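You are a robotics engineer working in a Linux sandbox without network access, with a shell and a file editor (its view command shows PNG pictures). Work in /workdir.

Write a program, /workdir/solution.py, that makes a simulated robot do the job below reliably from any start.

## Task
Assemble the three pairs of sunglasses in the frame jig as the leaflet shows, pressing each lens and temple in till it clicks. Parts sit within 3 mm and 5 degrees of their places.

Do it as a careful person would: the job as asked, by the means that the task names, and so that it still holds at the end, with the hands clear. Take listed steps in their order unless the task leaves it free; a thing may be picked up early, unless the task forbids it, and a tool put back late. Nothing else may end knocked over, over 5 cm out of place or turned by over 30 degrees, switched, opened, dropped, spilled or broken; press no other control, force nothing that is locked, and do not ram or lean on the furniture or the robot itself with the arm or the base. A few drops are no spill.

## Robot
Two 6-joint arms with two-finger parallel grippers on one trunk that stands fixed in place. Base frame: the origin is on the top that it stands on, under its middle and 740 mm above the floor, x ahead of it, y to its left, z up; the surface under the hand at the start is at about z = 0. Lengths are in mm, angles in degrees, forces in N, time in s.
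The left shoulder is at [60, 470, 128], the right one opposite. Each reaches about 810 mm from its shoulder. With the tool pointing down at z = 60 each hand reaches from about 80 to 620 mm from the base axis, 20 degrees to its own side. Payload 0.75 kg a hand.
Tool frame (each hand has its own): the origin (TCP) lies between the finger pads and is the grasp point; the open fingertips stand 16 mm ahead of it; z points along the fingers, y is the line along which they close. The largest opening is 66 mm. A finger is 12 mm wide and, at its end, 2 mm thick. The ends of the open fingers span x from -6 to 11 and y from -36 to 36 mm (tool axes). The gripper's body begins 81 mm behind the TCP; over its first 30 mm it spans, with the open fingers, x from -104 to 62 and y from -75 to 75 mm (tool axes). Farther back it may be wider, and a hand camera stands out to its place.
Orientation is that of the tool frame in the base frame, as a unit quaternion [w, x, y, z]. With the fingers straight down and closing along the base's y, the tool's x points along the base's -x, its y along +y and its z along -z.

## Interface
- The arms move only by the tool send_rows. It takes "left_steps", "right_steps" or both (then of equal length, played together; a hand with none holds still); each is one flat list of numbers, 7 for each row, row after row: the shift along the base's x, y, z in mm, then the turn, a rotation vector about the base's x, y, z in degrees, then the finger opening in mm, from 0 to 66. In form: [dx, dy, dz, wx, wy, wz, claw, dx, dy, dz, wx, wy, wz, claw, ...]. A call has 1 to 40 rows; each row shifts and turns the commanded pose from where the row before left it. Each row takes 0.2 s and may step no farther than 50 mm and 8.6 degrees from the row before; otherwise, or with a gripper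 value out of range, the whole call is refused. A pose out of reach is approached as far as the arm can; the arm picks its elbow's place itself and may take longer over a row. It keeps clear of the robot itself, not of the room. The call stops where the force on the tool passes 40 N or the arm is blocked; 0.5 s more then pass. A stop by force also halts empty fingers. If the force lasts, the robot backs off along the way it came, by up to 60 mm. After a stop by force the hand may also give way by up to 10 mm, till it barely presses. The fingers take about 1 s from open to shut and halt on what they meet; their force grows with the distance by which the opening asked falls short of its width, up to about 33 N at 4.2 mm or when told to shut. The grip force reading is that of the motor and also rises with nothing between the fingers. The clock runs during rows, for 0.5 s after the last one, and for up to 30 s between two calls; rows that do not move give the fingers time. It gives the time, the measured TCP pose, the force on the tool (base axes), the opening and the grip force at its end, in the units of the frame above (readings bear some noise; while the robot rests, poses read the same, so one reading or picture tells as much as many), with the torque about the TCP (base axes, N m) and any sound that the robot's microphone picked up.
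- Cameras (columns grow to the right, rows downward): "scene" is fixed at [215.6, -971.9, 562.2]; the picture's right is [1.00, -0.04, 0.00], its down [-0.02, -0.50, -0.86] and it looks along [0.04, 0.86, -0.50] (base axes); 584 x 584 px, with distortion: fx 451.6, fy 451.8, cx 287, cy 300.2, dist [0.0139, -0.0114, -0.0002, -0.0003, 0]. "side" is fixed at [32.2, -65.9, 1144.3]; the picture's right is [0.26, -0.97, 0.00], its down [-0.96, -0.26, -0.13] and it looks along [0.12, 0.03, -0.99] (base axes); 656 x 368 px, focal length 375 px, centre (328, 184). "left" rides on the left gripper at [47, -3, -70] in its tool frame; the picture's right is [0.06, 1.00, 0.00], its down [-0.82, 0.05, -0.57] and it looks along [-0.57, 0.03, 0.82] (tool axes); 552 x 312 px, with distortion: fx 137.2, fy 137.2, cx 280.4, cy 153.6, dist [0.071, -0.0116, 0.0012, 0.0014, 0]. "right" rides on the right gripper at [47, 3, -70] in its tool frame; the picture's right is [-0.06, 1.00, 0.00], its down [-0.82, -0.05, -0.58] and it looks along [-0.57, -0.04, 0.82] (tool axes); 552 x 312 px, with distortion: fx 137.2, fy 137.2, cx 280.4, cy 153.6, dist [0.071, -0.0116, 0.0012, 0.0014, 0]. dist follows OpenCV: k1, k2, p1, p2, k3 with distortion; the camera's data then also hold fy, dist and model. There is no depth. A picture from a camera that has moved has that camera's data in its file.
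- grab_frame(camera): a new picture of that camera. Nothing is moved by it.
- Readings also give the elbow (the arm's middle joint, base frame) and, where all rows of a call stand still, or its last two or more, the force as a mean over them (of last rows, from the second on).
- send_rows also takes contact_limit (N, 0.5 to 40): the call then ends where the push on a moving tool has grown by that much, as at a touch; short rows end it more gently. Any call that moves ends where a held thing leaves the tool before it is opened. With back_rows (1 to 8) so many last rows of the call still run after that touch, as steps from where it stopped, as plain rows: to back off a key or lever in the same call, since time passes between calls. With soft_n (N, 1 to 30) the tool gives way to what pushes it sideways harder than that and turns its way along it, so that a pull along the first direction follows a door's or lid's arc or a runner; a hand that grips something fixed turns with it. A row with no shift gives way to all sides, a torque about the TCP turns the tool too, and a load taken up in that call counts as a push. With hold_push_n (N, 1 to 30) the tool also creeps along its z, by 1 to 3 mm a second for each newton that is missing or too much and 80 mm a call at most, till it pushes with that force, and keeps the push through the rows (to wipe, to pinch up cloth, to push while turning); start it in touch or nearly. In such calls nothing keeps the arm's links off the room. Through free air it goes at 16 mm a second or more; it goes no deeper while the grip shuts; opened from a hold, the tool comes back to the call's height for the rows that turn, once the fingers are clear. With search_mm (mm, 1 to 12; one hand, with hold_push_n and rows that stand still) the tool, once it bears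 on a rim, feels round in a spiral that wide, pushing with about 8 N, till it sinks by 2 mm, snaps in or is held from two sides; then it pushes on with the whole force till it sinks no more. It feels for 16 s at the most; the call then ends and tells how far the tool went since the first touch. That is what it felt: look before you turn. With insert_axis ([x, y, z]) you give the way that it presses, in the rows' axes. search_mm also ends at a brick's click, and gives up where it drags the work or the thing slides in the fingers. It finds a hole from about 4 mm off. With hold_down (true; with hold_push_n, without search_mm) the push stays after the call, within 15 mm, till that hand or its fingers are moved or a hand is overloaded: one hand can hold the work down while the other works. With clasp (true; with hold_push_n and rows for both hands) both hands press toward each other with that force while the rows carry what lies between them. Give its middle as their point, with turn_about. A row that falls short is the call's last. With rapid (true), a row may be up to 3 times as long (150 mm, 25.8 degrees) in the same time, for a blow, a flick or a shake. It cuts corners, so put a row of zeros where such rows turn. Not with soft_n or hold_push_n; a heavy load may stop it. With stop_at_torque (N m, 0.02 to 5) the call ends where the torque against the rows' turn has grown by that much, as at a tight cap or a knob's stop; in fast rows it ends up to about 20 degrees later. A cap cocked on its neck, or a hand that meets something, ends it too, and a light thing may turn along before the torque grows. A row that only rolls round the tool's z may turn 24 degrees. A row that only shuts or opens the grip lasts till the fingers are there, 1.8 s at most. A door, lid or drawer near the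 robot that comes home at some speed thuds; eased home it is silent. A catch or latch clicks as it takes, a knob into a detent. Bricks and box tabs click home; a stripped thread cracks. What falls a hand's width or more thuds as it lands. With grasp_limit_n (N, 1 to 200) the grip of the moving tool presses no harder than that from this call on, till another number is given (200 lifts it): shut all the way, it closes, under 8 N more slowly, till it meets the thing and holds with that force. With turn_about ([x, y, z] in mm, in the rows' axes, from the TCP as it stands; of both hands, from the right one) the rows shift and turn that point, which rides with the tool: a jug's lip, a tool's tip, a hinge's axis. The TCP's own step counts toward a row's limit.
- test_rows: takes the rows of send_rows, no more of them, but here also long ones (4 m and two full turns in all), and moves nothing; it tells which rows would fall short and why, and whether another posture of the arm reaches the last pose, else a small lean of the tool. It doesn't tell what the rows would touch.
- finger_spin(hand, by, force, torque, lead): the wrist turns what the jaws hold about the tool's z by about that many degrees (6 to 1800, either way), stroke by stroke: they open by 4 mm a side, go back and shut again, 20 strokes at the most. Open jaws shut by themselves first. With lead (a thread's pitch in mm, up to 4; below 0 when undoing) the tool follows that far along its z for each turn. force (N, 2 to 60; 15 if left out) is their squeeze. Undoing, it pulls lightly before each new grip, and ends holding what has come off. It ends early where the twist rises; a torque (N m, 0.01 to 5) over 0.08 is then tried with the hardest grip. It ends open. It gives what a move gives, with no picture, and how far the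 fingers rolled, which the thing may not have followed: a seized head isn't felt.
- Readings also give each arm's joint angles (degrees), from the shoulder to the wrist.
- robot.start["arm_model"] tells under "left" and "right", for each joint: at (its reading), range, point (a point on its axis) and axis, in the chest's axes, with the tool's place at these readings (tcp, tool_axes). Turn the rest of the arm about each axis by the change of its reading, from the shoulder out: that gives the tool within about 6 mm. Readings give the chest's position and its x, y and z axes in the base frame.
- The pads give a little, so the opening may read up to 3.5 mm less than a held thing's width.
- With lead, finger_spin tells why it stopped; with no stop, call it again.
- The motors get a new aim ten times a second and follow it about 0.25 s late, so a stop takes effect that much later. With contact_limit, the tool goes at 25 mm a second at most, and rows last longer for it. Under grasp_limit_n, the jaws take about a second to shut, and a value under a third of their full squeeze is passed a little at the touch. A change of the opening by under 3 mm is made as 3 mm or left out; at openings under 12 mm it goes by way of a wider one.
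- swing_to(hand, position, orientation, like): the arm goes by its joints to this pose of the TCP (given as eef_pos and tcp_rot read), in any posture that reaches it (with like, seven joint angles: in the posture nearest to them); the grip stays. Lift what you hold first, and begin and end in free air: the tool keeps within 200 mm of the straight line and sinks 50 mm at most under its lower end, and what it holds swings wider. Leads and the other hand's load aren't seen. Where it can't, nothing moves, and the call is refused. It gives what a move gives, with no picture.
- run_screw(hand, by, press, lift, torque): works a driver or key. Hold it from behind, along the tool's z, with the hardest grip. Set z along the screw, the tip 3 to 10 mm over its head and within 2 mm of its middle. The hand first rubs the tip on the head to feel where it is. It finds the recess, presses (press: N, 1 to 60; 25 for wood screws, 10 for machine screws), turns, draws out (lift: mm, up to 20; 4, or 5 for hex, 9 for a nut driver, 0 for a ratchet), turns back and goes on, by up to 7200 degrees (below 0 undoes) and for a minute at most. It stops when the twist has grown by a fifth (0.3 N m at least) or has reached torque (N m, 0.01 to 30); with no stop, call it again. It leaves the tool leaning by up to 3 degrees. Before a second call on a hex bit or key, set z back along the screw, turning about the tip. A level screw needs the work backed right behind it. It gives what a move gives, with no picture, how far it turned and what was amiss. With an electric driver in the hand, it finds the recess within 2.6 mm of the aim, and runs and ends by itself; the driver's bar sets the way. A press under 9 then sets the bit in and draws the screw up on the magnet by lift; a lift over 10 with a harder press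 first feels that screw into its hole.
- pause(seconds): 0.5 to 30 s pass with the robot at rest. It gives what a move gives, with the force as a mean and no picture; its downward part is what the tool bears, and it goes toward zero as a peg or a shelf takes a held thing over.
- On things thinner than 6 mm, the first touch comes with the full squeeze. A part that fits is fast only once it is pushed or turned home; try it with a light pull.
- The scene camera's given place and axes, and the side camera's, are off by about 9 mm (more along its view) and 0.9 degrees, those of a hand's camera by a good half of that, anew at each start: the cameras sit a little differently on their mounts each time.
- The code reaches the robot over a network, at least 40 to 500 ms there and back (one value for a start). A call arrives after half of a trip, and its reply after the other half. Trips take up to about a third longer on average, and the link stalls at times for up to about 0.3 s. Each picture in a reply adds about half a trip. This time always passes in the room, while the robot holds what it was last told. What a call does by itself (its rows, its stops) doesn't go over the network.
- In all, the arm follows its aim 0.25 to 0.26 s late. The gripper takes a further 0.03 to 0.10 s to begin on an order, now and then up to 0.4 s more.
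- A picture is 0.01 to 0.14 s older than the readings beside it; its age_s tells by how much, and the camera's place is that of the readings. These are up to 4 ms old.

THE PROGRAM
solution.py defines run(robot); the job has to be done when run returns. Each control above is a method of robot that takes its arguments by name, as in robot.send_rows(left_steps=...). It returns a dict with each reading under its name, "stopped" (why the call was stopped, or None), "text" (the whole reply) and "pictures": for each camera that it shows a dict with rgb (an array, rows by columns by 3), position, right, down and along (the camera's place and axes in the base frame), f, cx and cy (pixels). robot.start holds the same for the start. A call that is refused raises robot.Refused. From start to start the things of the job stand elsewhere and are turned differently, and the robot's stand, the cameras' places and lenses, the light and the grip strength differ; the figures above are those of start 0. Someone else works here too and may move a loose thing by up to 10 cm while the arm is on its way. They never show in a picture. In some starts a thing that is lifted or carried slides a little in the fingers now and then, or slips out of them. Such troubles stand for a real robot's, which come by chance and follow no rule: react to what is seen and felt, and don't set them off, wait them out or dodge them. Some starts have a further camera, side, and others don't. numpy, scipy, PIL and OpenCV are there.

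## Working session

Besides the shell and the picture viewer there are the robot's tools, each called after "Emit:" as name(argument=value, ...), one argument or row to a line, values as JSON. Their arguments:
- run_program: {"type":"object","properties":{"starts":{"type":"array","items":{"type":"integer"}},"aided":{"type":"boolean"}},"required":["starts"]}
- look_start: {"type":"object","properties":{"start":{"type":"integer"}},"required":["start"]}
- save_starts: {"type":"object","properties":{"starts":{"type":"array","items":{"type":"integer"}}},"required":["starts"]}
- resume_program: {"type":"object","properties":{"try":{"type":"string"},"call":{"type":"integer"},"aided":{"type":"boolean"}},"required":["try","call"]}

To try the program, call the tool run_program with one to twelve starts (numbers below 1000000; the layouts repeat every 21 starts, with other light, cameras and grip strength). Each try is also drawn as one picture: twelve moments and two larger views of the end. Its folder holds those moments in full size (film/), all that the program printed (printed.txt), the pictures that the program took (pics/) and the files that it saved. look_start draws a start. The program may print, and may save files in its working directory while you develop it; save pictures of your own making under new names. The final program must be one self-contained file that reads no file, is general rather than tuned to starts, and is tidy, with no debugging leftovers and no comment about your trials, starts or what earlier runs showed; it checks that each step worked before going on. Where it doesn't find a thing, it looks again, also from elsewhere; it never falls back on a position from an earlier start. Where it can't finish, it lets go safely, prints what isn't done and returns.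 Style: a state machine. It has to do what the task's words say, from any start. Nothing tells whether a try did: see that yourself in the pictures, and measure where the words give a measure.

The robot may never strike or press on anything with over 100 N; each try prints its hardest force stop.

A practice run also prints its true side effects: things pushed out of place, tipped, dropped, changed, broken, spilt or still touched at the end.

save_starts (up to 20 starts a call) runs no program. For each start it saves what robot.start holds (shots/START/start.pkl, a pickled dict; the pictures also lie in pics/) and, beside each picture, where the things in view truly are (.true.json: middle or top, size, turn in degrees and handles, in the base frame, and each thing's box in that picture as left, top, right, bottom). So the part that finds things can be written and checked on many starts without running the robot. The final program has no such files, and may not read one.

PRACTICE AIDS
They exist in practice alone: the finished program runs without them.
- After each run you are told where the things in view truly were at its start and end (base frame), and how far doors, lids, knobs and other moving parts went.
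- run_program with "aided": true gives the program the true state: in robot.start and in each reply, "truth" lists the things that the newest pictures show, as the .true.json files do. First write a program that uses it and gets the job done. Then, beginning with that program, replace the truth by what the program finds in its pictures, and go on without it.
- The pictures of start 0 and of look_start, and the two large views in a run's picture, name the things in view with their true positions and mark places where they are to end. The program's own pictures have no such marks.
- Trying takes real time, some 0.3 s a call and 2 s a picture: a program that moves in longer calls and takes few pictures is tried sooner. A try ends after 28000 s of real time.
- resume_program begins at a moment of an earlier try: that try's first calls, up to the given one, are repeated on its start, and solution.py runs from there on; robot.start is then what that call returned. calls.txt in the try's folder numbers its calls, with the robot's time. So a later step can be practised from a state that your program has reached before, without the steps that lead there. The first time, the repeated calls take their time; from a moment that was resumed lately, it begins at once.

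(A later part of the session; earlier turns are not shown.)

```bash
cd /workdir && ls && cat hook.py && ls snap.txt 2>/dev/null; wc -l src/*.py; cat mk.py
```

```text
G.pkl
__pycache__
al_005_start20.pkl
al_005_start5.pkl
ba.py
cal.pkl
dev.py
dry.py
e10.py
e11.py
e12.py
e13.py
e14.py
e15.py
ed.py
fing.pkl
fing1.py
fing2.py
fing3.py
fing4.py
fing80.pkl
fingx.pkl
front.pkl
geo.py
harness.py
hook.py
inj.py
jig3.py
jigmap.pkl
jigmap.py
jigmap2.py
kin1.py
lens.pkl
lib.py
m_front.py
m_lens.py
m_temple.py
m_temple2.py
mk.py
p1.py
p10.py
p2.py
p3.py
p4.py
p5.py
p6.py
p7.py
p8.py
p9.py
p_common.py
p_exp.py
p_ins.py
p_plain.py
p_run.py
pics
plug.py
rng.sh
runs
sb.sh
shots
solution.py
src
src_v10
src_v11
src_v5
src_v6
src_v7
src_v8
src_v9
start0
t1.py
t10.py
t11.py
t12.py
t13.py
t14.py
t15.py
t16.py
t17.py
t18.py
t19.py
t2.py
t20.py
t21.py
t22.py
t23.py
t24.py
t25.py
t26.py
t27.py
t28.py
t29.py
t3.py
t30.py
t31.py
t32.py
t33.py
t34.py
t35.py
t36.py
t37.py
t38.py
t39.py
t4.py
t40.py
t41.py
t42.py
t43.py
t44.py
t45.py
t46.py
t47.py
t48.py
t49.py
t5.py
t50.py
t51.py
t52.py
t53.py
t54.py
t55.py
t56.py
t57.py
t6.py
t60.py
t61.py
t62.py
t63.py
t64.py
t65.py
t66.py
t67.py
t68.py
t69.py
t7.py
t70.py
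t71.py
t8.py
t9.py
temple.pkl
temple2.pkl
util.py
v
views.pkl
def exp(state,job=job):
    restore_commands(job,'045_start54',690); arm=job.room.arms[1]
    arm.set_claw(0,10,grasp_limit_n=6); builtins.print(arm.opening,arm.reply['stopped'],arm.reply['right_force'],arm.reply['right_gripper_force'],where(arm,'grey right'))
    arm.adrift=True; arm.glide(raised(arm.pose,25),8); builtins.print(arm.opening,where(arm,'grey right'))
globals()['EXPERIMENT']=exp
   139 src/a_geometry.py
   151 src/b_models.py
   296 src/c_vision.py
   308 src/d_arm.py
    91 src/e_calibration.py
   186 src/f_room.py
   220 src/g_finding.py
    97 src/h_handling.py
   212 src/i_planning.py
   521 src/j_job.py
  2221 total
"""mk.py: dev build of solution.py; 'final' = sources only, dev lines stripped"""
import sys,glob,re
src='\n\n'.join(open(f).read() for f in sorted(glob.glob('/workdir/src/*.py')))
if sys.argv[1:]==['final']:
    src=''.join(l for l in src.splitlines(True) if not l.rstrip().endswith('# dev')); src=re.sub(r'\n{4,}','\n\n\n',src)
else:
    for f in ['harness.py','p_plain.py']+(sys.argv[1:] or ['p_run.py']): src+='\n\n'+open('/workdir/'+f).read()
compile(src,'solution.py','exec'); open('/workdir/solution.py','w').write(src)
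```

```bash
cd /workdir && cat src/j_job.py
```

```text
# ---------------------------------------------------------------- the job, as a state machine

PLACES = ([("front", colour, 0) for colour in STATIONS]
          + [(kind, colour, side) for kind in ("lens", "temple") for side in (1, -1) for colour in STATIONS])
FRAME_REDNESS = {"red": 1.7, "brown": 0.98, "black": 0.57}
REDNESS = {"front": FRAME_REDNESS, "temple": FRAME_REDNESS, "lens": {"red": 0.52, "brown": 1.15, "black": 0.1}}
SQUEEZE = {"front": 200, "lens": 12, "temple": 200}
MOST_TRIES, MOST_SETBACKS = 12, 45
PLUG_AIMS = [(-0.1, -0.4), (-0.1, -0.4), (-0.3, -0.8), (0.2, -0.7), (-0.5, -0.4), (0, 0), (-0.4, -1.1), (0.4, -0.2)]


def name(place):
    kind, colour, side = place
    return f"the {colour} pair's {['', 'left ', 'right '][side]}{kind}"


def station(colour):
    return shift(STATIONS[colour], 0, JIG_TOP)


def identify(parts, places):
    """Gives the places of one kind to the parts whose colour and hand suit them best."""
    misfit = np.array([[abs(part.redness - REDNESS[kind][colour]) for kind, colour, _ in places] for part in parts])
    merit = np.array([[side * part.leftness + part.quality for *_, side in places] for part in parts])
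    owners = {}
    for row, column in zip(*linear_sum_assignment(np.reshape(5 * misfit - merit, (len(parts), len(places))))):
        part, (_, colour, side) = parts[row], places[column]
        if misfit[row, column] < 0.4:
            owners[places[column]], part.colour = part, colour
            if side == -part.side:
                part.pose = twin(part).pose
                part.set_side(side)
    return owners


class Job:
    """Each state is a method that does one step, checks it, and returns the next state."""

    def __init__(self, robot):
        self.robot, self.room = robot, Room([Arm(robot, "left"), Arm(robot, "right")])
        self.filled, self.tries = {}, dict.fromkeys(PLACES, 0)
        self.uncalibrated, self.searches, self.setbacks = list(self.room.arms), 0, []
        self.place = self.part = self.move = None

    def run(self, state):
        while state != self.finish:
            print(state.__name__.upper(), 't', self.robot.t, 'cpu', time.process_time())  # dev
            try:
                state = state()
            except Exception as trouble:
                print('SETBACK', trouble, traceback.format_exc().split('\n')[-6:-4] if isinstance(trouble, Setback) else traceback.format_exc())  # dev
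                self.setbacks.append(trouble)
                state = self.recover if len(self.setbacks) < MOST_SETBACKS + 5 else self.finish
        self.finish()

    # ------------------------------------------------------------ getting to know the workplace

    def prepare(self):
        """Raises both hands and calibrates each arm on the jig."""
        room = self.room
        for arm in room.arms:
            arm.anchor()
            if arm.pose[2, 3] < 200:
                arm.travel([arm.reach(raised(arm.pose, 200 - arm.pose[2, 3]))])
        while self.uncalibrated:
            arm = self.uncalibrated[0]
            room.park(arm.other)
            calibrate(room, arm)
            self.uncalibrated.pop(0)
            if self.uncalibrated:
                arm.other.mount = arm.mount
        return self.search

    def search(self):
        """Looks over the whole workplace, each time from other directions, for the parts that are still missing."""
        room, shots = self.room, []
        self.searches += 1
        for arm in room.arms[::-1]:
            room.park(arm.other)
            shots += survey(room, arm, (70, 0, 35, -35)[self.searches % 4])
        print('survey', [shot.n for shot in shots])  # dev
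        room.fixtures.update(find_fixtures(shots))
        shots = screened(shots, room.fixtures)
        if not room.parts and "tray" in room.fixtures:
            room.parts = [Part("lens", room.fixtures["tray"][0] @ shift(x, y, POST_TOP), int(np.sign(y))) for x, y, _ in POSTS]
            for lens in room.parts:
                lens.leftness = lens.side
        if self.place is not None and self.place[0] == "lens":
            self.gather(Part("lens", None, self.place[2], self.place[1]), 1, shots)
        for kind, count in (("front", 3), ("temple", 6), ("temple", 6)):
            self.gather(Part(kind), count - sum(part.kind == kind and part.colour != "none" for part in room.parts), shots)
        return self.choose

    def gather(self, shape, count, shots):
        """Takes note of so many more parts of a shape, as far as the pictures show them."""
        room = self.room
        if count > 0:
            found = spot(shape, without(shots, room.hiding(shape) if shape.kind == "lens" else room.parts), room.relief())
            print('   spotted', shape.kind, [(round(part.quality, 2), *part.middle.round().tolist()) for part in found[:count + 1]])  # dev
            room.parts += [part for part in found if part.quality > LIKELY[shape.kind] and overlap(part, room.parts) < 0.8][:count]

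    def inspect(self):
        """Looks at a part from close by and from several sides; looks around if it is not where it was."""
        room, part = self.room, self.part
        part.looks += 1
        arm = room.arms[0 if part.middle[1] > (20 if part.kind == "front" else 120) else 1]
        room.park(arm.other)
        arm.claw = OPEN
        astray = part.kind == "lens" and abs(part.leftness) < 0.5
        shots = close_ups(room, arm, part.points, *{"front": (130, 3), "lens": (125, 2 + 2 * astray), "temple": (115, 4)}[part.kind])
        others, floor, before = room.hiding(part), room.relief(), part.middle
        shots, part.quality = without(screened(shots, room.fixtures), others), 0
        if shots:
            examine(part, shots, floor)
            print('   inspect', part, [shot.n for shot in shots], part.quality, part.middle, 'moved', norm(part.middle - before))  # dev
            if part.quality < SURE[part.kind]:
                area = [(middle - 170, middle + 170) for middle in part.middle[:2]]
                part.prefer([found for found in spot(part, shots, floor, area, 4) if overlap(found, others) < 0.8])
            if part.quality < CERTAIN and (astray or part.kind == "temple"):
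                part.prefer([examine(variant, shots, floor) for variant in variants(part)])
        settled = norm(part.middle - before) < 25
        if part.quality > (SURE if part.looks < 2 else LIKELY)[part.kind] and (settled or part.looks > 2):
            part.known, part.redness = True, redness(part, shots)
            if astray or part.kind == "temple":
                part.leftness += leftness(part, shots)
            print('   known', part.redness, part.leftness, part.face)  # dev
        elif part.quality < LIKELY[part.kind] - 0.08 or part.looks > 2:
            room.parts.remove(part)
        return self.choose

    # ------------------------------------------------------------ deciding

    def goal(self, place):
        """Where a part is brought before it is pressed home, and the front that takes it."""
        kind, colour, side = place
        if kind == "front":
            return station(colour), None
        front = self.filled["front", colour, 0]
        return front.pose @ (shift(0, side * EYE_CENTRE, RIM_TOP) if kind == "lens" else shift(*SOCKET_MOUTH * [1, side, 1])), front

    def open_places(self):
        """The places of the leaflet's current step that are still to be filled."""
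        places = [place for place in PLACES if place not in self.filled and self.tries[place] < MOST_TRIES
                  and (place[0] == "front" or ("front", place[1], 0) in self.filled)]
        return [place for place in places if place[0] == places[0][0]]

    def choose(self):
        """Picks the next thing to do."""
        snapshot(self.robot, self)  # dev
        room = self.room
        self.place, self.move = None, None
        for arm in room.arms:
            arm.clicked = False
        if len(self.setbacks) >= MOST_SETBACKS:
            return self.finish
        for place in [place for place, part in self.filled.items() if not part.known]:
            self.filled.pop(place).done = False
        unknown = [part for part in room.loose if not part.known]
        if unknown:
            self.part = max(unknown, key=lambda part: (part.kind == "front", part.kind == "lens", part.quality))
            return self.inspect
        places = self.open_places()
        if not places:
            return self.finish
        kind = places[0][0]
        parts = [part for part in room.loose if part.kind == kind]
        for part in parts:
            part.colour = "none"
        owners = identify(parts, [place for place in PLACES if place[0] == kind and place not in self.filled])
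        for place, part in owners.items():
            if kind == "front" and place in places and is_seated(part.pose, station(place[1])):
                return self.fill(place, part)
        if kind == "front":
            places.sort(key=lambda place: len(lying_over(carry(station(place[1]), front_spine()),
                                                         [part for part in room.loose if part is not owners.get(place)], 13, -FAR)))
        elif kind == "temple":
            places.sort(key=lambda place: place not in owners or not owners[place].upside_down)
        self.place = min(places, key=lambda place: self.tries[place] // 4)
        if self.place not in owners:
            self.tries[self.place] += 2
            return self.search
        self.part = owners[self.place]
        return self.plan

    def plan(self):
        """Finds a grip for the chosen part; if there is none, or others are in the way, something is set aside first."""
        room, part = self.room, self.part
        goal, front = self.goal(self.place)
        in_eye = part.kind == "lens" and not part.upside_down and norm(difference(part.pose, goal) * [1, 1, 0, 0, 0, 0.4]) < 7
        if in_eye:
            part.pose = raised(goal, -1)
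        move = best_move(room, part, "turn over") if part.upside_down else best_move(room, part, "assemble", goal, front)
        move = move or best_move(room, part, "set aside")
        self.tries[self.place] += 1
        if move is None:
            part.known = False
            raise Setback(f"{name(self.place)} cannot be gripped")
        if in_eye:
            self.move = move
            return self.press
        self.move = first_move(room, move)
        print('   for', name(self.place), ':', self.move.purpose, self.move.part, self.move.part.middle, self.move.arm.side, 'cost', self.move.cost, 'open', self.move.grip.opening, self.move.grip.held[:3, 3], self.move.grip.held[:3, 2], [str(b) for b in self.move.blockers])  # dev
        return self.pick

    def fill(self, place, part):
        self.filled[place], part.done, part.known = part, True, True
        print('DONE', name(place))  # dev
        return self.choose

    # ------------------------------------------------------------ taking and laying down

    def pick(self):
        """Looks at the part once more from right above, takes it, and lifts it."""
        room, move = self.room, self.move
        part, arm, grip = move.part, move.arm, move.grip
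        room.park(arm.other)
        arm.claw = grip.opening
        room.go(arm, backed(part.pose @ grip.taking, 28))
        shots = without(screened([arm.look()], room.fixtures), room.hiding(part))
        found = fit_part(part, shots, part.pose, information(1.5, 1.5, 1, 1, 1, 1))
        print('   hover', shots[0].n, found.score, found.count, difference(found.pose, part.pose))  # dev
        if found.score < 0.5 and part.looks < 3:
            part.known = False
            raise Setback(f"a {part.kind} is no longer where it was")
        part.pose, part.known, part.looks = found.pose, False, 0
        tool = part.pose @ grip.taking
        tips, play = carry(tool, finger_skin(grip.opening)), (grip.opening - grip.width) / 6.5
        if (tips[:, 2] - room.relief()(tips)).min() < 2.5:
            arm.descend(backed(tool, 9), PADS, play)
            arm.glide(tool, 4, np.array([0, 0, -2.5]))
        else:
            arm.lower(tool, PADS, 9, play, 4)
        print('   down', carry(arm.pose, PADS) - carry(tool, PADS), (tips[:, 2] - room.relief()(tips)).min())  # dev
        arm.shut(SQUEEZE[part.kind])
        print('   shut', arm.opening)  # dev
        if abs(arm.opening - grip.width) > (3.5 if part.kind == "lens" else 2.3):
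            arm.relax()
            self.let_go(arm, grip.opening)
            raise Setback(f"the fingers did not get hold of a {part.kind}")
        arm.load, arm.grip = part, grip.held @ shift(*(inverse(tool) @ arm.pose)[:3, 3] * [1, 0, 1])
        for pose in way_up(room, arm):
            arm.glide(pose, 8)
        self.check_load(arm, False)
        if move.purpose == "assemble":
            return {"front": self.seat, "lens": self.lay_in, "temple": self.plug_in}[part.kind]
        if move.purpose == "turn over":
            return self.hand_over if part.kind == "temple" else self.tip_over
        return self.set_down

    def check_load(self, arm, settled=True):
        if arm.opening < EMPTY:
            raise Setback(f"a {arm.load.kind} has slipped from the fingers")
        return measure_load(self.room, arm, settled)

    @staticmethod
    def let_go(arm, opening, retreat=None):
        """Opens the fingers where they are and draws them away, upwards unless a shift of the tool is given."""
        if arm.load is not None:
            arm.load.pose, arm.load = arm.pose @ inverse(arm.grip), None
        arm.set_claw(opening, 4)
        arm.glide(backed(arm.pose, 28) if retreat is None else arm.pose @ retreat, 8)

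    def set_down(self):
        """Lays the held part on a bare place of the mat."""
        room = self.room
        arm = next(arm for arm in room.arms if arm.load is not None)
        part, pose = arm.load, free_place(room, arm)
        print('   place', pose[:3, 3], heading(pose[:3, 2]))  # dev
        room.go(arm, raised(pose @ arm.grip, 30))
        self.check_load(arm)
        arm.glide(raised(pose @ arm.grip, 8))
        arm.glide(pose @ arm.grip, 4, np.array([0, 0, -1.5]))
        arm.relax()
        self.let_go(arm, arm.opening + 10)
        part.pose = pose
        return self.choose

    def tip_over(self):
        """Turns a lens over by tilting it beyond upright close over the mat and letting it go."""
        room, arm = self.room, self.move.arm
        lens, pose = arm.load, free_place(room, arm, arm.grip @ ry(TIPPED) @ inverse(arm.grip))
        room.go(arm, raised(pose @ arm.grip, 30))
        arm.glide(pose @ arm.grip)
        self.let_go(arm, arm.opening + 16)
        lens.pose, lens.leftness = fallen(lens, pose, room.relief()), 0.03 * lens.side
        return self.choose

    def hand_over(self):
        """Turns a temple over by passing it, upright, to the other hand."""
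        room, giver = self.room, self.move.arm
        temple, taker = giver.load, giver.other
        pose, grip = meeting(room, giver)
        print('   meeting', pose[:3, 3], heading(pose[:3, 0]))  # dev
        room.go(giver, pose @ giver.grip)
        self.check_load(giver)
        tool, taker.claw = temple.pose @ grip, 36
        room.go(taker, tool @ shift(z=-50))
        taker.look()  # dev
        taker.glide(tool)
        taker.look()  # dev
        taker.shut(SQUEEZE["temple"])
        print('   taken', taker.opening, difference(taker.pose, tool))  # dev
        if not EMPTY < taker.opening < 9:
            self.let_go(taker, 36, shift(z=-50))
            raise Setback("the other hand did not get hold of the temple")
        taker.load, taker.grip = temple, inverse(temple.pose) @ taker.pose
        self.let_go(giver, 26, shift(z=-45))
        room.park(giver)
        return self.set_down

    # ------------------------------------------------------------ assembling

    def seat(self):
        """Lowers a front into its station; whether it sits there is seen when it is inspected next."""
        room, arm = self.room, self.move.arm
        front, goal = arm.load, station(arm.load.colour)
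        room.go(arm, raised(goal @ arm.grip, 30))
        shot, = without([self.check_load(arm)], room.parts, 2)
        jig = fit(lambda at, reach: JIG.observe(shot, at, reach), np.eye(4), information(1.5, 1.5, 1.5, 0.3, 0.3, 0.3), (2, 1, 0.7))
        print('   jig', jig.score, jig.count, difference(jig.pose, np.eye(4)))  # dev
        tool, middle = jig.pose @ goal @ arm.grip, inverse(arm.grip)[:3, 3]
        arm.lower(raised(tool, 8), middle, 6, 1.2)
        arm.glide(tool, 3, np.array([0, 0, -4.0]))
        print('   seat', difference(arm.pose @ inverse(arm.grip), jig.pose @ goal))  # dev
        arm.relax()
        self.let_go(arm, arm.opening + 10)
        front.pose = goal
        return self.choose

    def lay_in(self):
        """Lowers a lens over its eye till the fingertips touch the rim, and lets it go."""
        room, arm = self.room, self.move.arm
        lens, (goal, front) = arm.load, self.goal(self.place)
        room.go(arm, raised(goal @ arm.grip, 30))
        goal = register(room, self.check_load(arm), front) @ goal
        tool, middle = goal @ arm.grip, inverse(arm.grip)[:3, 3]
        tool = raised(tool, goal[2, 3] - carry(tool, finger_skin(arm.opening))[:, 2].min() - 1)
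        arm.lower(tool, middle, 10, 0.8)
        print('   laid', difference(arm.pose @ inverse(arm.grip), goal), carry(arm.pose, finger_skin(arm.opening))[:, 2].min() - goal[2, 3])  # dev
        self.let_go(arm, arm.opening + 8)
        lens.pose, lens.known = raised(goal, -1), True
        return self.press

    def over_lens(self, point, opening):
        """Brings the hand over a point of the lens that lies in its eye; gives the tool's pose at that point."""
        arm, lens = self.move.arm, self.move.part
        held = lens.pose @ self.move.grip.held
        tool = pinch(carry(lens.pose, point), heading(-held[:3, 0]), -np.degrees(np.arcsin(held[2, 0])), True)
        if norm(difference(arm.pose, tool)[:3]) > 50:
            self.room.park(arm.other)
            self.room.go(arm, raised(tool, 30))
        arm.set_claw(opening, 5)
        return tool

    def press(self):
        """Presses the middle of a lens with the shut fingers till it clicks."""
        arm = self.move.arm
        arm.look()  # dev
        tool = self.over_lens((-1, 0, LENS_THICKNESS), 0)
        for most in (24, 32):
            arm.descend(raised(tool, 6), PADS, 2.5)
            arm.glide(raised(tool, -2), 3, np.zeros(3))
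            for force in arm.pressing(4, most):
                print('   F', force, carry(arm.pose, PADS) - carry(tool, PADS), arm.reply[arm.side + '_force'], arm.clicked)  # dev
            if arm.clicked:
                return self.withdraw
            arm.relax()
            arm.glide(raised(arm.pose, 30), 8)
            arm.look()  # dev
        return self.withdraw if arm.clicked else self.take_out

    def take_out(self):
        """Takes a lens that will not click, because it lies askew, off the rim again."""
        arm, lens = self.move.arm, self.move.part
        tool = self.over_lens((-1.2, -3 * lens.side, 1), LENS_WIDTH + 8)
        lens.known, lens.leftness = False, 0.0
        arm.descend(raised(tool, 9), PADS, 1.2)
        print('   sunk', arm.sink(PADS, carry(tool, PADS) - [0, 0, 1]))  # dev
        arm.look()  # dev
        arm.shut(SQUEEZE["lens"] / 2)
        arm.look()  # dev
        print('   shut', arm.opening)  # dev
        if abs(arm.opening - LENS_WIDTH) > 4:
            self.let_go(arm, max(arm.opening + 8, LENS_WIDTH + 8))
            raise Setback("a lens does not click")
        arm.load, arm.grip = lens, inverse(raised(lens.pose, 1)) @ arm.pose
        arm.glide(raised(arm.pose, 30), 8)
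        self.check_load(arm, False)
        return self.set_down

    def plug_in(self):
        """Steers a temple's plug into its socket under both cameras' eyes and pushes it till it clicks."""
        room, arm = self.room, self.move.arm
        temple, (socket, front) = arm.load, self.goal(self.place)
        room.go(arm, raised(socket @ arm.grip, 30))
        self.check_load(arm)
        arm.other.claw = OPEN
        mouth, watch = socket, watch_point(room, arm.other, socket)
        if watch is not None:
            room.go(arm.other, watch)
        for aside in PLUG_AIMS:
            tip = inverse(arm.grip)[:3, 3]
            arm.descend(raised(mouth @ arm.grip, 12), tip)
            arm.sink(tip, mouth[:3, 3] + [0, 0, 7])
            mouth = measure_plug(room, arm, front, watch is not None) @ socket
            print('   leftness', temple.leftness)  # dev
            if watch is not None and temple.leftness * temple.side < 0:
                raise Setback("the temple belongs to the other side")
            if self.find_socket(arm, mouth, mouth[:3, 3] + [*aside, 0]) and self.push_home(arm, mouth):
                return self.withdraw
            arm.glide(raised(arm.pose, 9), 3)
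            arm.glide(raised(mouth @ arm.grip, 28))
            self.check_load(arm)
        raise Setback("the temple did not click")

    @staticmethod
    def find_socket(arm, mouth, aim):
        """Brings the plug to an aim in the socket's mouth and starts it in; tells whether it got there."""
        tip, miss = inverse(arm.grip)[:3, 3], difference(mouth, arm.load.pose)
        print('   over', miss)  # dev
        if norm(miss[:2]) > 2.5 or norm(miss[3:5]) > 2.5 or abs(miss[5]) > 4:
            return False
        miss = arm.sink(tip, aim + [0, 0, 1.2])
        print('   mouth', miss)  # dev
        if norm(miss[:2]) > 0.8:
            return False
        for _ in range(3):
            miss = aim - carry(arm.pose, tip)
            if miss[2] < 2:
                arm.inch(tip, np.r_[miss[:2] * (miss[2] < -0.3), -1.5], (1, 1, 0.6), False)
                print('   in', carry(arm.pose, tip) - mouth[:3, 3])  # dev
        return True

    @staticmethod
    def push_home(arm, mouth):
        """Pushes lightly till the plug has sunk in, and only then hard; tells whether it clicked."""
        def is_in():
            return 2 < mouth[2, 3] - (arm.pose @ inverse(arm.grip))[2, 3] < PLUG_LENGTH + 2.5

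        for _ in range(3):
            for force in arm.pressing(3):
                print('   F', force, difference(arm.pose @ inverse(arm.grip), mouth), arm.reply[arm.side + '_force'], arm.opening, arm.clicked)  # dev
                if force >= 6 and not is_in():
                    break
            if arm.clicked:
                break
            arm.relax()
            if not is_in():
                break
        return arm.clicked

    def withdraw(self):
        """Takes the hand off a lens or a temple that has clicked."""
        arm, part, (goal, front) = self.move.arm, self.move.part, self.goal(self.place)
        arm.relax()
        if part.kind == "temple":
            self.let_go(arm, 20, shift(z=-40))
            part.pose = raised(goal, -PLUG_LENGTH)
        else:
            arm.glide(raised(arm.pose, 30), 8)
            part.pose = raised(goal, LENS_SEAT - RIM_TOP)
            front.model = Model(front.model.pieces + [carry(inverse(front.pose) @ part.pose, part.model.pieces[0])])
        return self.fill(self.place, part)

    # ------------------------------------------------------------ setbacks and the end

    def recover(self):
        """Gets clear, notes what has been dropped, and lays down what is still held."""
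        if self.uncalibrated:
            return self.prepare
        if self.move is not None and self.move.arm.clicked and self.move.purpose == "assemble" and self.move.part.kind != "front":
            return self.withdraw
        room = self.room
        for arm in room.arms:
            arm.set_claw(arm.claw)
            if arm.load is not None and arm.opening < EMPTY:
                part, arm.load = arm.load, None
                part.pose, part.leftness = fallen(part, arm.pose @ inverse(arm.grip), room.relief()), np.clip(part.leftness, -0.04, 0.04)
            if room.gauge(arm)(arm.body(arm.q)).min() < 10:
                arm.glide(raised(arm.pose, 20), 8)
        holders = [arm for arm in room.arms if arm.load is not None]
        if holders:
            room.park(holders[0].other)
            return self.set_down
        return self.choose if self.searches else self.search

    def finish(self):
        """Lets go of what could not be laid down, takes the hands away, and tells what is not done."""
        for arm in self.room.arms:
            try:
                if arm.load is not None:
                    below = self.room.gauge(arm)(arm.body(arm.q)).min()
                    while below > 3:
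                        arm.glide(raised(arm.pose, -below))
                        below = self.room.gauge(arm)(arm.body(arm.q)).min()
                    self.let_go(arm, arm.opening + 10)
                self.room.park(arm)
            except Exception as trouble:
                print(f"The {arm.side} hand could not be taken away: {trouble}.")
        missing = [name(place) for place in PLACES if place not in self.filled]
        print("Not done: " + ", ".join(missing) + "." if missing else "All three pairs are assembled.")
        if self.setbacks:
            print("Setbacks on the way: " + "; ".join(map(str, self.setbacks)) + ".")


def is_seated(pose, goal):
    miss = difference(pose, goal)
    print('   seated?', miss) if norm(miss[:2]) < 10 else None  # dev
    return norm(miss[:2]) < 2.5 and miss[2] < 1.8 and norm(miss[3:]) < 2.5


def fallen(part, pose, floor):
    """A guess at where a part lies that has fallen from a pose."""
    middle = carry(pose, part.spine).mean(0)
    rest = rz(heading(pose[:3, 2])) @ lying(part.side, WORKING_FACE) if part.kind == "temple" else rz(heading(pose[:3, 0]))
    return shift(*middle[:2], floor(middle)) @ rest


def run(robot):
    job = Job(robot)
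    job.run(job.prepare)
```

```bash
cd /workdir && cat src/h_handling.py src/i_planning.py
```

```text
# ---------------------------------------------------------------- looking closely

def survey(room, arm, swing):
    """Pictures of the arm's side of the workplace from above."""
    shots, arm.claw = [], OPEN
    for k, y in enumerate((40, 180, 320) if arm.sign > 0 else (-80, -210, -340, -470)):
        for x in (-110, 110)[::(-1) ** k]:
            q = first_reached(arm, [arm.viewpoint((x, y, 0), 280, -arm.sign * (90 - swing), tilt) for tilt in range(0, 50, 10)])
            if q is not None:
                room.go(arm, q)
                shots.append(arm.look())
    return shots


def sights(room, arm, points, distance, count):
    """Joints for some free views of points, from directions well apart."""
    middle, floor, gauge = points.mean(0), room.relief(), room.gauge(arm)
    along = heading(np.linalg.svd((points - middle)[:, :2], full_matrices=False)[2][0])
    camera, options = arm.foresee(np.eye(4)), []
    for yaw, tilt, farther in itertools.product((90, 60, 120, -90, -60, -120), (-25, 0, 20, 38, 52), (1, 1.35)):
        tool = arm.viewpoint(middle, distance * farther, along + yaw, tilt)
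        q = arm.joints(tool)
        if q is None:
            continue
        camera.pose = tool @ arm.camera
        rays = points + np.linspace(0.12, 0.9, 10)[:, None, None] * (camera.pose[:3, 3] - points)
        shown = np.mean(camera.shows(points) & (rays[..., 2] > floor(rays)).all(0))
        if shown > 0.5 and gauge(arm.body(q)).min() > 16:
            options.append((q, unit(camera.pose[:3, 3] - middle), 3 * shown - 2 * farther))
    chosen = []
    while options and len(chosen) < count:
        last = chosen[-1][0] if chosen else arm.q
        worth = [value - effort(last, q) / 300 + 2 * min([norm(way - other[1]) for other in chosen] + [0.8 if chosen else 0.5 * way[2]])
                 for q, way, value in options]
        chosen.append(options.pop(int(np.argmax(worth))))
    return [q for q, _, _ in chosen]


def close_ups(room, arm, points, distance, count):
    shots = []
    for q in sights(room, arm, points, distance, count):
        room.go(arm, q)
        shots.append(arm.look())
    return shots


def held_within(tool, pose, spreads):
    """Prior for the pose of a held part, from its spreads about the pads in the tool's axes."""
    axes, lever = tool[:3, :3], pose[:3, 3] - carry(tool, PADS)
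    steps = np.block([[axes, np.radians(np.cross(axes.T, lever)).T], [np.zeros((3, 3)), axes]]) * spreads
    return np.linalg.inv(steps @ steps.T)


def measure_load(room, arm, settled):
    """Measures how a part sits between the fingers. Once settled, it is taken to have slid only if that shows clearly."""
    shot, part = arm.look(), arm.load
    shots, pose = without([shot], [other for other in room.parts if other is not part]), shot.tool @ inverse(arm.grip)
    found = fit_part(part, shots, pose, held_within(shot.tool, pose, [2, 0.6, 2, 2, 4, 2]), (6, 4, 2, 1, 0.7))
    still = fit_part(part, shots, pose, held_within(shot.tool, pose, [0.2, 0.1, 0.2, 0.2, 0.4, 0.2]), (1.5, 1, 0.7))
    print('   in hand', shot.n, found.score, still.score, found.count, arm.opening, difference(inverse(shot.tool) @ found.pose, inverse(arm.grip)))  # dev
    if still.score > found.score - 0.1 * (settled or part.kind == "lens"):
        found = still
    arm.grip, part.pose = inverse(found.pose) @ shot.tool, found.pose
    return shot


def register(room, shot, front):
    """The small step from the jig's frame to that of the arm that took a picture of a seated front."""
    shot, = without([shot], [part for part in room.parts if part.kind == "temple" or not part.done], 2)
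    shot.free &= 1 - shot.cover(SEATS, np.eye(4), 1)
    found = fit_part(front, [shot], front.pose, information(1.5, 1.5, 1.2, 0.3, 0.3, 0.3))
    print('   front', shot.n, found.score, found.count, difference(found.pose, front.pose))  # dev
    if found.score < 0.5:
        front.known, front.looks = False, 0
        raise Setback("the front is not seen in its seat")
    return found.pose @ inverse(front.pose)


def measure_plug(room, arm, front, watched):
    """Measures how the arm holds a temple, with both cameras if it is watched; gives the step to the arm's frame."""
    temple, shots = arm.load, [arm.look()]
    temple.pose = arm.pose @ inverse(arm.grip)
    step = register(room, shots[0], front)
    if watched:
        shot = arm.other.look()
        shot.free &= 1 - shot.cover(fingers(arm.opening), arm.pose, 3)
        shot.pose = step @ inverse(register(room, shot, front)) @ shot.pose
        shots.append(shot)
    stem = Model(temple.model.pieces[2:])
    found = fit(lambda at, reach: [group for shot in shots for group in stem.observe(shot, at, reach)],
                temple.pose, held_within(arm.pose, temple.pose, [1.5, 0.6, 1.5, 1, 2.5, 1]), (4, 2.5, 1.5, 1, 0.7))
    print('   plug', found.score, found.count, difference(found.pose, temple.pose), inverse(found.pose)[:3, :3] @ (shots[-1].pose[:3, 3] - found.pose[:3, 3]))  # dev
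    if found.score < 0.75:
        raise Setback("a temple does not sit in the fingers as it should")
    arm.grip, temple.pose = inverse(found.pose) @ arm.pose, found.pose
    temple.leftness += 3 * leftness(temple, shots[1:])
    return step
# ---------------------------------------------------------------- planning how to take a part and where to put it

PADS = np.array([PAD_MIDDLE, 0, FINGERTIP])
TIPPED = -110.0
EASE = np.array([14, 14, 22, 14, 14, 14])


def pinch(point, yaw, tilt, shallow=False):
    """Tool pose with the fingertips' lowest corners level with a point, and beside it the pads or, if shallow, those corners."""
    corner = shift(np.clip(tilt / 7, -4.2, 4.2) * shallow, 0, 5 * abs(np.sin(np.radians(tilt))))
    return shift(*point) @ rz(yaw) @ corner @ DOWN @ ry(-tilt) @ shift(*-PADS)


def temple_grip(side, face, height, slant, depth=1.8):
    """Tool pose in a temple's frame: across its width from one face, pointing by the slant towards its plug."""
    below, point, above = [[np.interp(height + step, TEMPLE[:, 2], TEMPLE[:, k]) for k in range(3)] for step in (-4, 0, 4)]
    bend = heading(np.subtract(above, below)[::-2])
    return shift(*np.multiply(point, (1, -side, 1))) @ ry(bend) @ rz(-90 * face) @ ry(-90) @ pinch((0, 0, -depth), 0, -slant)


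class Grip:
    """A way to take a part. Both tool poses are in the part's frame: as the part is taken, and as it is then held."""

    def __init__(self, held, width, spare, cost, taking=None):
        self.held, self.width, self.opening, self.cost = held, width, width + spare, cost
        self.taking = held if taking is None else taking


def rolled(pose, held, lean):
    """A grip on a lying temple with the fingers level, or leaning; the temple rolls into line as they shut."""
    tool = pose @ held
    axis, pads = unit(np.cross(tool[:3, 1], pose[:3, 1])), carry(tool, PADS)
    roll = lean - np.degrees(np.arctan(tool[2, 1] / np.cross(axis, tool[:3, 1])[2]))
    return inverse(pose) @ nudged(shift(*pads), np.r_[0, 0, 0, roll * axis]) @ shift(*-pads) @ tool


def lens_pinch(side, angle):
    """Middle, direction, width and cost of a grip across a lens."""
    outline = carry(rz(-angle), lens_pieces(side)[0])
    across = outline[np.abs(outline[:, 1]) < 6, 0]
    return carry(rz(angle), ((across.min() + across.max()) / 2, 0, -0.5)), angle, np.ptp(across), 2 * (angle != 0) + (angle % 90 != 0)


def grips(part, purpose):
    """Ways to take a part for a purpose, the better ones first."""
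    found = []
    if part.kind == "temple":
        choices = [(35, 29, 42), (30, 23, 36), (0,)] if purpose != "set aside" else [(55, 75, 35, 95, 20, 115, 132), (0, 22, -22, 42, -42), (0, 11, -11, 20, -20)]
        for (i, height), (j, slant), (_, lean) in itertools.product(*map(enumerate, choices)):
            held = temple_grip(part.side, part.face, height, slant)
            width, cost = 2 * np.interp(height, *TEMPLE[:, 2:4].T) - 1.3, 0.4 * (i + j) + abs(lean) / 4
            found += [Grip(held, width, spare, cost + 1.5 * (spare < 12), rolled(part.pose, held, lean)) for spare in (16, 9)]
    else:
        pinches = [lens_pinch(part.side, angle) for angle in ((0,) if purpose == "assemble" else (0, 90, 25, -25, 55, -55))]
        if part.kind == "front":
            walls = [(point + [0, EYE_CENTRE], heading(way)) for point, way in zip(eye_ring(3.3), eye_ring(1) - eye_ring(0))]
            pinches = [((-0.4, eye * EYE_CENTRE, 0), 0, 46.0, 0) for eye in (1, -1)]
            pinches += [((x, eye * y, 0), eye * normal, 6.0, 3) for (x, y), normal in walls[:28:2] if 22 < y < 52 for eye in (1, -1)]
        tilts = (34, 28) if purpose == "turn over" else (0, 12, -12, 24, -24, 34, -34)
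        for (point, normal, width, cost), yaw, tilt, spare in itertools.product(pinches, (90, -90), tilts, (12, 7)):
            found.append(Grip(pinch(point, normal + yaw, tilt, part.kind == "lens"), width, spare,
                              cost + abs(tilt) / 15 + 0.3 * (tilt < 0) + 1.5 * (spare < 12)))
    return sorted(found, key=lambda grip: grip.cost)


def backed(tool, distance):
    """The tool drawn up by a distance, keeping the middle between its fingers."""
    across = tool[:3, 1]
    return shift(*distance * unit([0, 0, 1] - across[2] * across)) @ tool


def access(arm, tool, grip, gauge, loose=()):
    """How the hand fares on its way down to a pose: a cost, infinite if it cannot get there, and loose parts in its way."""
    poses = [backed(tool, distance) for distance in (2.5, 12, 30)]
    joints = [arm.joints(pose) for pose in [tool, *poses]]
    if any(q is None for q in joints):
        return np.inf, []
    tips = np.concatenate([carry(pose, finger_skin(grip.opening)) for pose in poses]
                          + [carry(poses[0], finger_skin(opening)) for opening in ((grip.opening + grip.width) / 2, grip.width)])
    bulk = np.concatenate([arm.bulk(q) for q in joints[1::2]])
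    clearance = min(gauge(tips).min(), gauge(bulk).min() - 9)
    if clearance < 0.3:
        return np.inf, []
    gaps = [min(cKDTree(tips - [0, 0, 2]).query(part.points)[0].min() - PART_RADIUS, cKDTree(bulk).query(part.points)[0].min() - 14)
            if norm(part.middle - tool[:3, 3]) < 220 else FAR for part in loose]
    strained = np.maximum(EASE - np.minimum(joints - JOINT_LOW, JOINT_HIGH - joints).min(0), 0).sum() / 7
    cost = strained + 1.5 * max(2.4 - clearance, 0) + sum(max(3 - gap, 0) + 6 * (gap < 0.7) for gap in gaps)
    return cost, [part for part, gap in zip(loose, gaps) if gap < 0.7]


def lying_over(points, parts, reach, rise):
    """The parts that come within reach of some points as seen from above, and there lie higher by more than a rise."""
    gaps = [part.points[:, None] - points for part in parts]
    return [part for part, gap in zip(parts, gaps) if np.any(norm(gap[..., :2]) < reach)
            and np.median(gap[..., 2][norm(gap[..., :2]) < reach]) > rise]


class Move:
    """A way to take a part: by which arm and grip, what for, and which parts have to go first."""

    def __init__(self, part, arm, grip, purpose, blockers):
        self.part, self.arm, self.grip, self.purpose, self.blockers = part, arm, grip, purpose, blockers


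def best_move(room, part, purpose, goal=None, host=None):
    """The cheapest way to take a part in order to "assemble" it at a goal, to "turn over" or to "set aside"; or None."""
    others, best, least = [other for other in room.loose if other is not part], None, np.inf
    weighing = lying_over(part.points, others, 6, 1.2)
    if goal is not None:
        weighing += lying_over(carry(goal, part.spine), others, 13, -FAR)
    ground = min(carry(part.pose, np.concatenate(part.model.pieces))[:, 2].min(), 0) - 1.5
    arms = room.arms[1:] if part.kind == "temple" and purpose == "assemble" else room.arms
    gauges = [room.gauge(arm, [*room.loose, arm.other, host], ground) for arm in arms]
    for grip, (arm, gauge) in itertools.product(grips(part, purpose), zip(arms, gauges)):
        cost, blockers = grip.cost, weighing
        for tool in [part.pose @ grip.taking] + ([] if goal is None else [goal @ grip.held]):
            if cost < least:
                more, beside = access(arm, tool, grip, gauge, others)
                cost, blockers = cost + more, blockers + beside
        if cost < least:
            best, least = Move(part, arm, grip, purpose, blockers), cost
            best.cost = cost  # dev
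    return best


def first_move(room, move):
    """The move itself if nothing is in its way, or else one that sets aside what is."""
    waiting = [move.part]
    while True:
        clearing = (best_move(room, part, "set aside") for part in move.blockers if part not in waiting)
        before = next(filter(None, clearing), None)
        if before is None:
            return move
        move = before
        waiting.append(move.part)


def way_up(room, arm):
    """Poses by which a load comes free: straight up, or if something overhangs it, up a little and then out."""
    gauge, start = room.gauge(arm, [*room.loose, arm.other], -FAR), arm.pose
    for length, height, angle in itertools.product((0, 30, 60), (30, 20, 10), range(0, 360, 30)):
        slide = shift(*length * rz(angle)[:3, 0])
        poses = [raised(start, height), slide @ raised(start, height), slide @ raised(start, 45)]
        joints = [arm.joints(pose) for pose in [poses[0], *between(*poses[:2], 4), poses[2]]]
        gaps = [0 if q is None else gauge(arm.body(q)).min() for q in joints]
        if min(gaps) > 2 and gaps[-1] > (12 if length else 6):
            return poses if length else [raised(start, 30)]
    return [raised(start, 30)]


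def free_place(room, arm, tilt=np.eye(4)):
    """A bare place on the mat where the arm can lay its load, tilted or not, and where it can be taken for the assembly."""
    part, right = copy.copy(arm.load), room.arms[1]
    rest = lying(part.side, -np.sign(arm.grip[1, 2])) if part.kind == "temple" else tilt
    taker, own = arm if part.kind == "front" else right, Grip(arm.grip, arm.opening, 10, 0)
    lowest = min(carry(rest, np.r_[np.concatenate(part.model.pieces), carry(arm.grip, finger_skin(own.opening))])[:, 2].min(),
                 carry(rest @ arm.grip, HAND_SKIN)[:, 2].min() - 10)
    beside, gauges = room.gauge(arm, [arm.other], -FAR), {each: room.gauge(each, [each.other]) for each in room.arms}
    places = []
    for x, y, yaw in itertools.product(range(-240, 150, 20), range(-500, 400, 25), range(0, 360, 30)):
        pose = shift(x, y, -lowest) @ rz(yaw) @ rest
        points = carry(pose, part.spine[::3])
        room_around = beside(points).min() if (points[:, 1] > WORKPLACE[1][0] + 15).all() else 0
        if room_around > 12:
            places.append((norm(np.array([x + 150, y - 150 * taker.sign])) / 100 - min(room_around, 28) / 4, pose))
    best = np.inf, None
    for cost, pose in sorted(places, key=lambda place: place[0]):
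        if cost > best[0]:
            break
        part.pose = pose
        cost += access(arm, pose @ arm.grip, own, gauges[arm])[0]
        if part.kind == "temple" and cost < best[0]:
            grip = grips(part, "assemble")[0]
            cost += access(taker, pose @ grip.taking, grip, gauges[taker])[0]
        if cost < best[0]:
            best = cost, pose
    if best[1] is None:
        raise Setback("there is no room to lay a part down")
    return best[1]


def meeting(room, giver):
    """Where the other arm can take over an upright temple from its other face: the temple's pose and that grip."""
    temple, taker, options = giver.load, giver.other, []
    grip = temple_grip(temple.side, np.sign(giver.grip[1, 2]), carry(giver.grip, PADS)[2] + 42, 30, 5)
    gauges = [room.gauge(arm, [arm.other]) for arm in (giver, taker)]
    for x, y, z, yaw in itertools.product(range(-200, 1, 50), (-60, 0, 60), range(50, 260, 50), range(0, 360, 20)):
        pose = shift(x, y, z) @ rz(yaw)
        joints = [giver.joints(pose @ giver.grip), taker.joints(pose @ grip), taker.joints(pose @ grip @ shift(z=-50))]
        if all(q is not None for q in joints):
            ease = min(np.minimum(q - JOINT_LOW, JOINT_HIGH - q).min() for q in joints)
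            options.append((min(ease, 22) - (z + x) / 25, pose, joints))
    for _, pose, joints in sorted(options, key=lambda option: -option[0]):
        if min(gauge(arm.body(q)).min() for gauge, arm, q in zip(gauges, (giver, taker), joints)) > 25:
            return pose, grip
    raise Setback("there is no room to hand a temple over")


def watch_point(room, arm, mouth):
    """Joints with which the arm's camera sees a socket across the other camera's line of sight; None if there are none."""
    holder, point = arm.other, mouth[:3, 3] + [0, 0, 5]
    lowest = cKDTree(holder.body(holder.reach(raised(mouth @ holder.grip, -PLUG_LENGTH))))
    gauge, sight = room.gauge(arm), room.gauge(holder, [arm])
    options = itertools.product(range(115, 260, 15), (55, 45, 65, 35), range(-60, 31, 10), (0, 20, -20))
    for distance, tilt, yaw, lean in sorted(options, key=lambda o: o[0] / np.cos(np.radians(o[2])) ** 2 + abs(o[1] - 55) + abs(o[3])):
        tool = nudged(shift(*point), [0, 0, 0, *lean * arm.viewpoint(point, distance, yaw, tilt)[:3, 2]]) @ shift(*-point)
        tool = tool @ arm.viewpoint(point, distance, yaw, tilt)
        q = arm.joints(tool)
        if q is not None and sight(np.linspace(point, (tool @ arm.camera)[:3, 3], 24)[5:]).min() > 7:
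            body = arm.body(q)
            if gauge(body).min() > 14 and lowest.query(body)[0].min() > 20:
                return q
```

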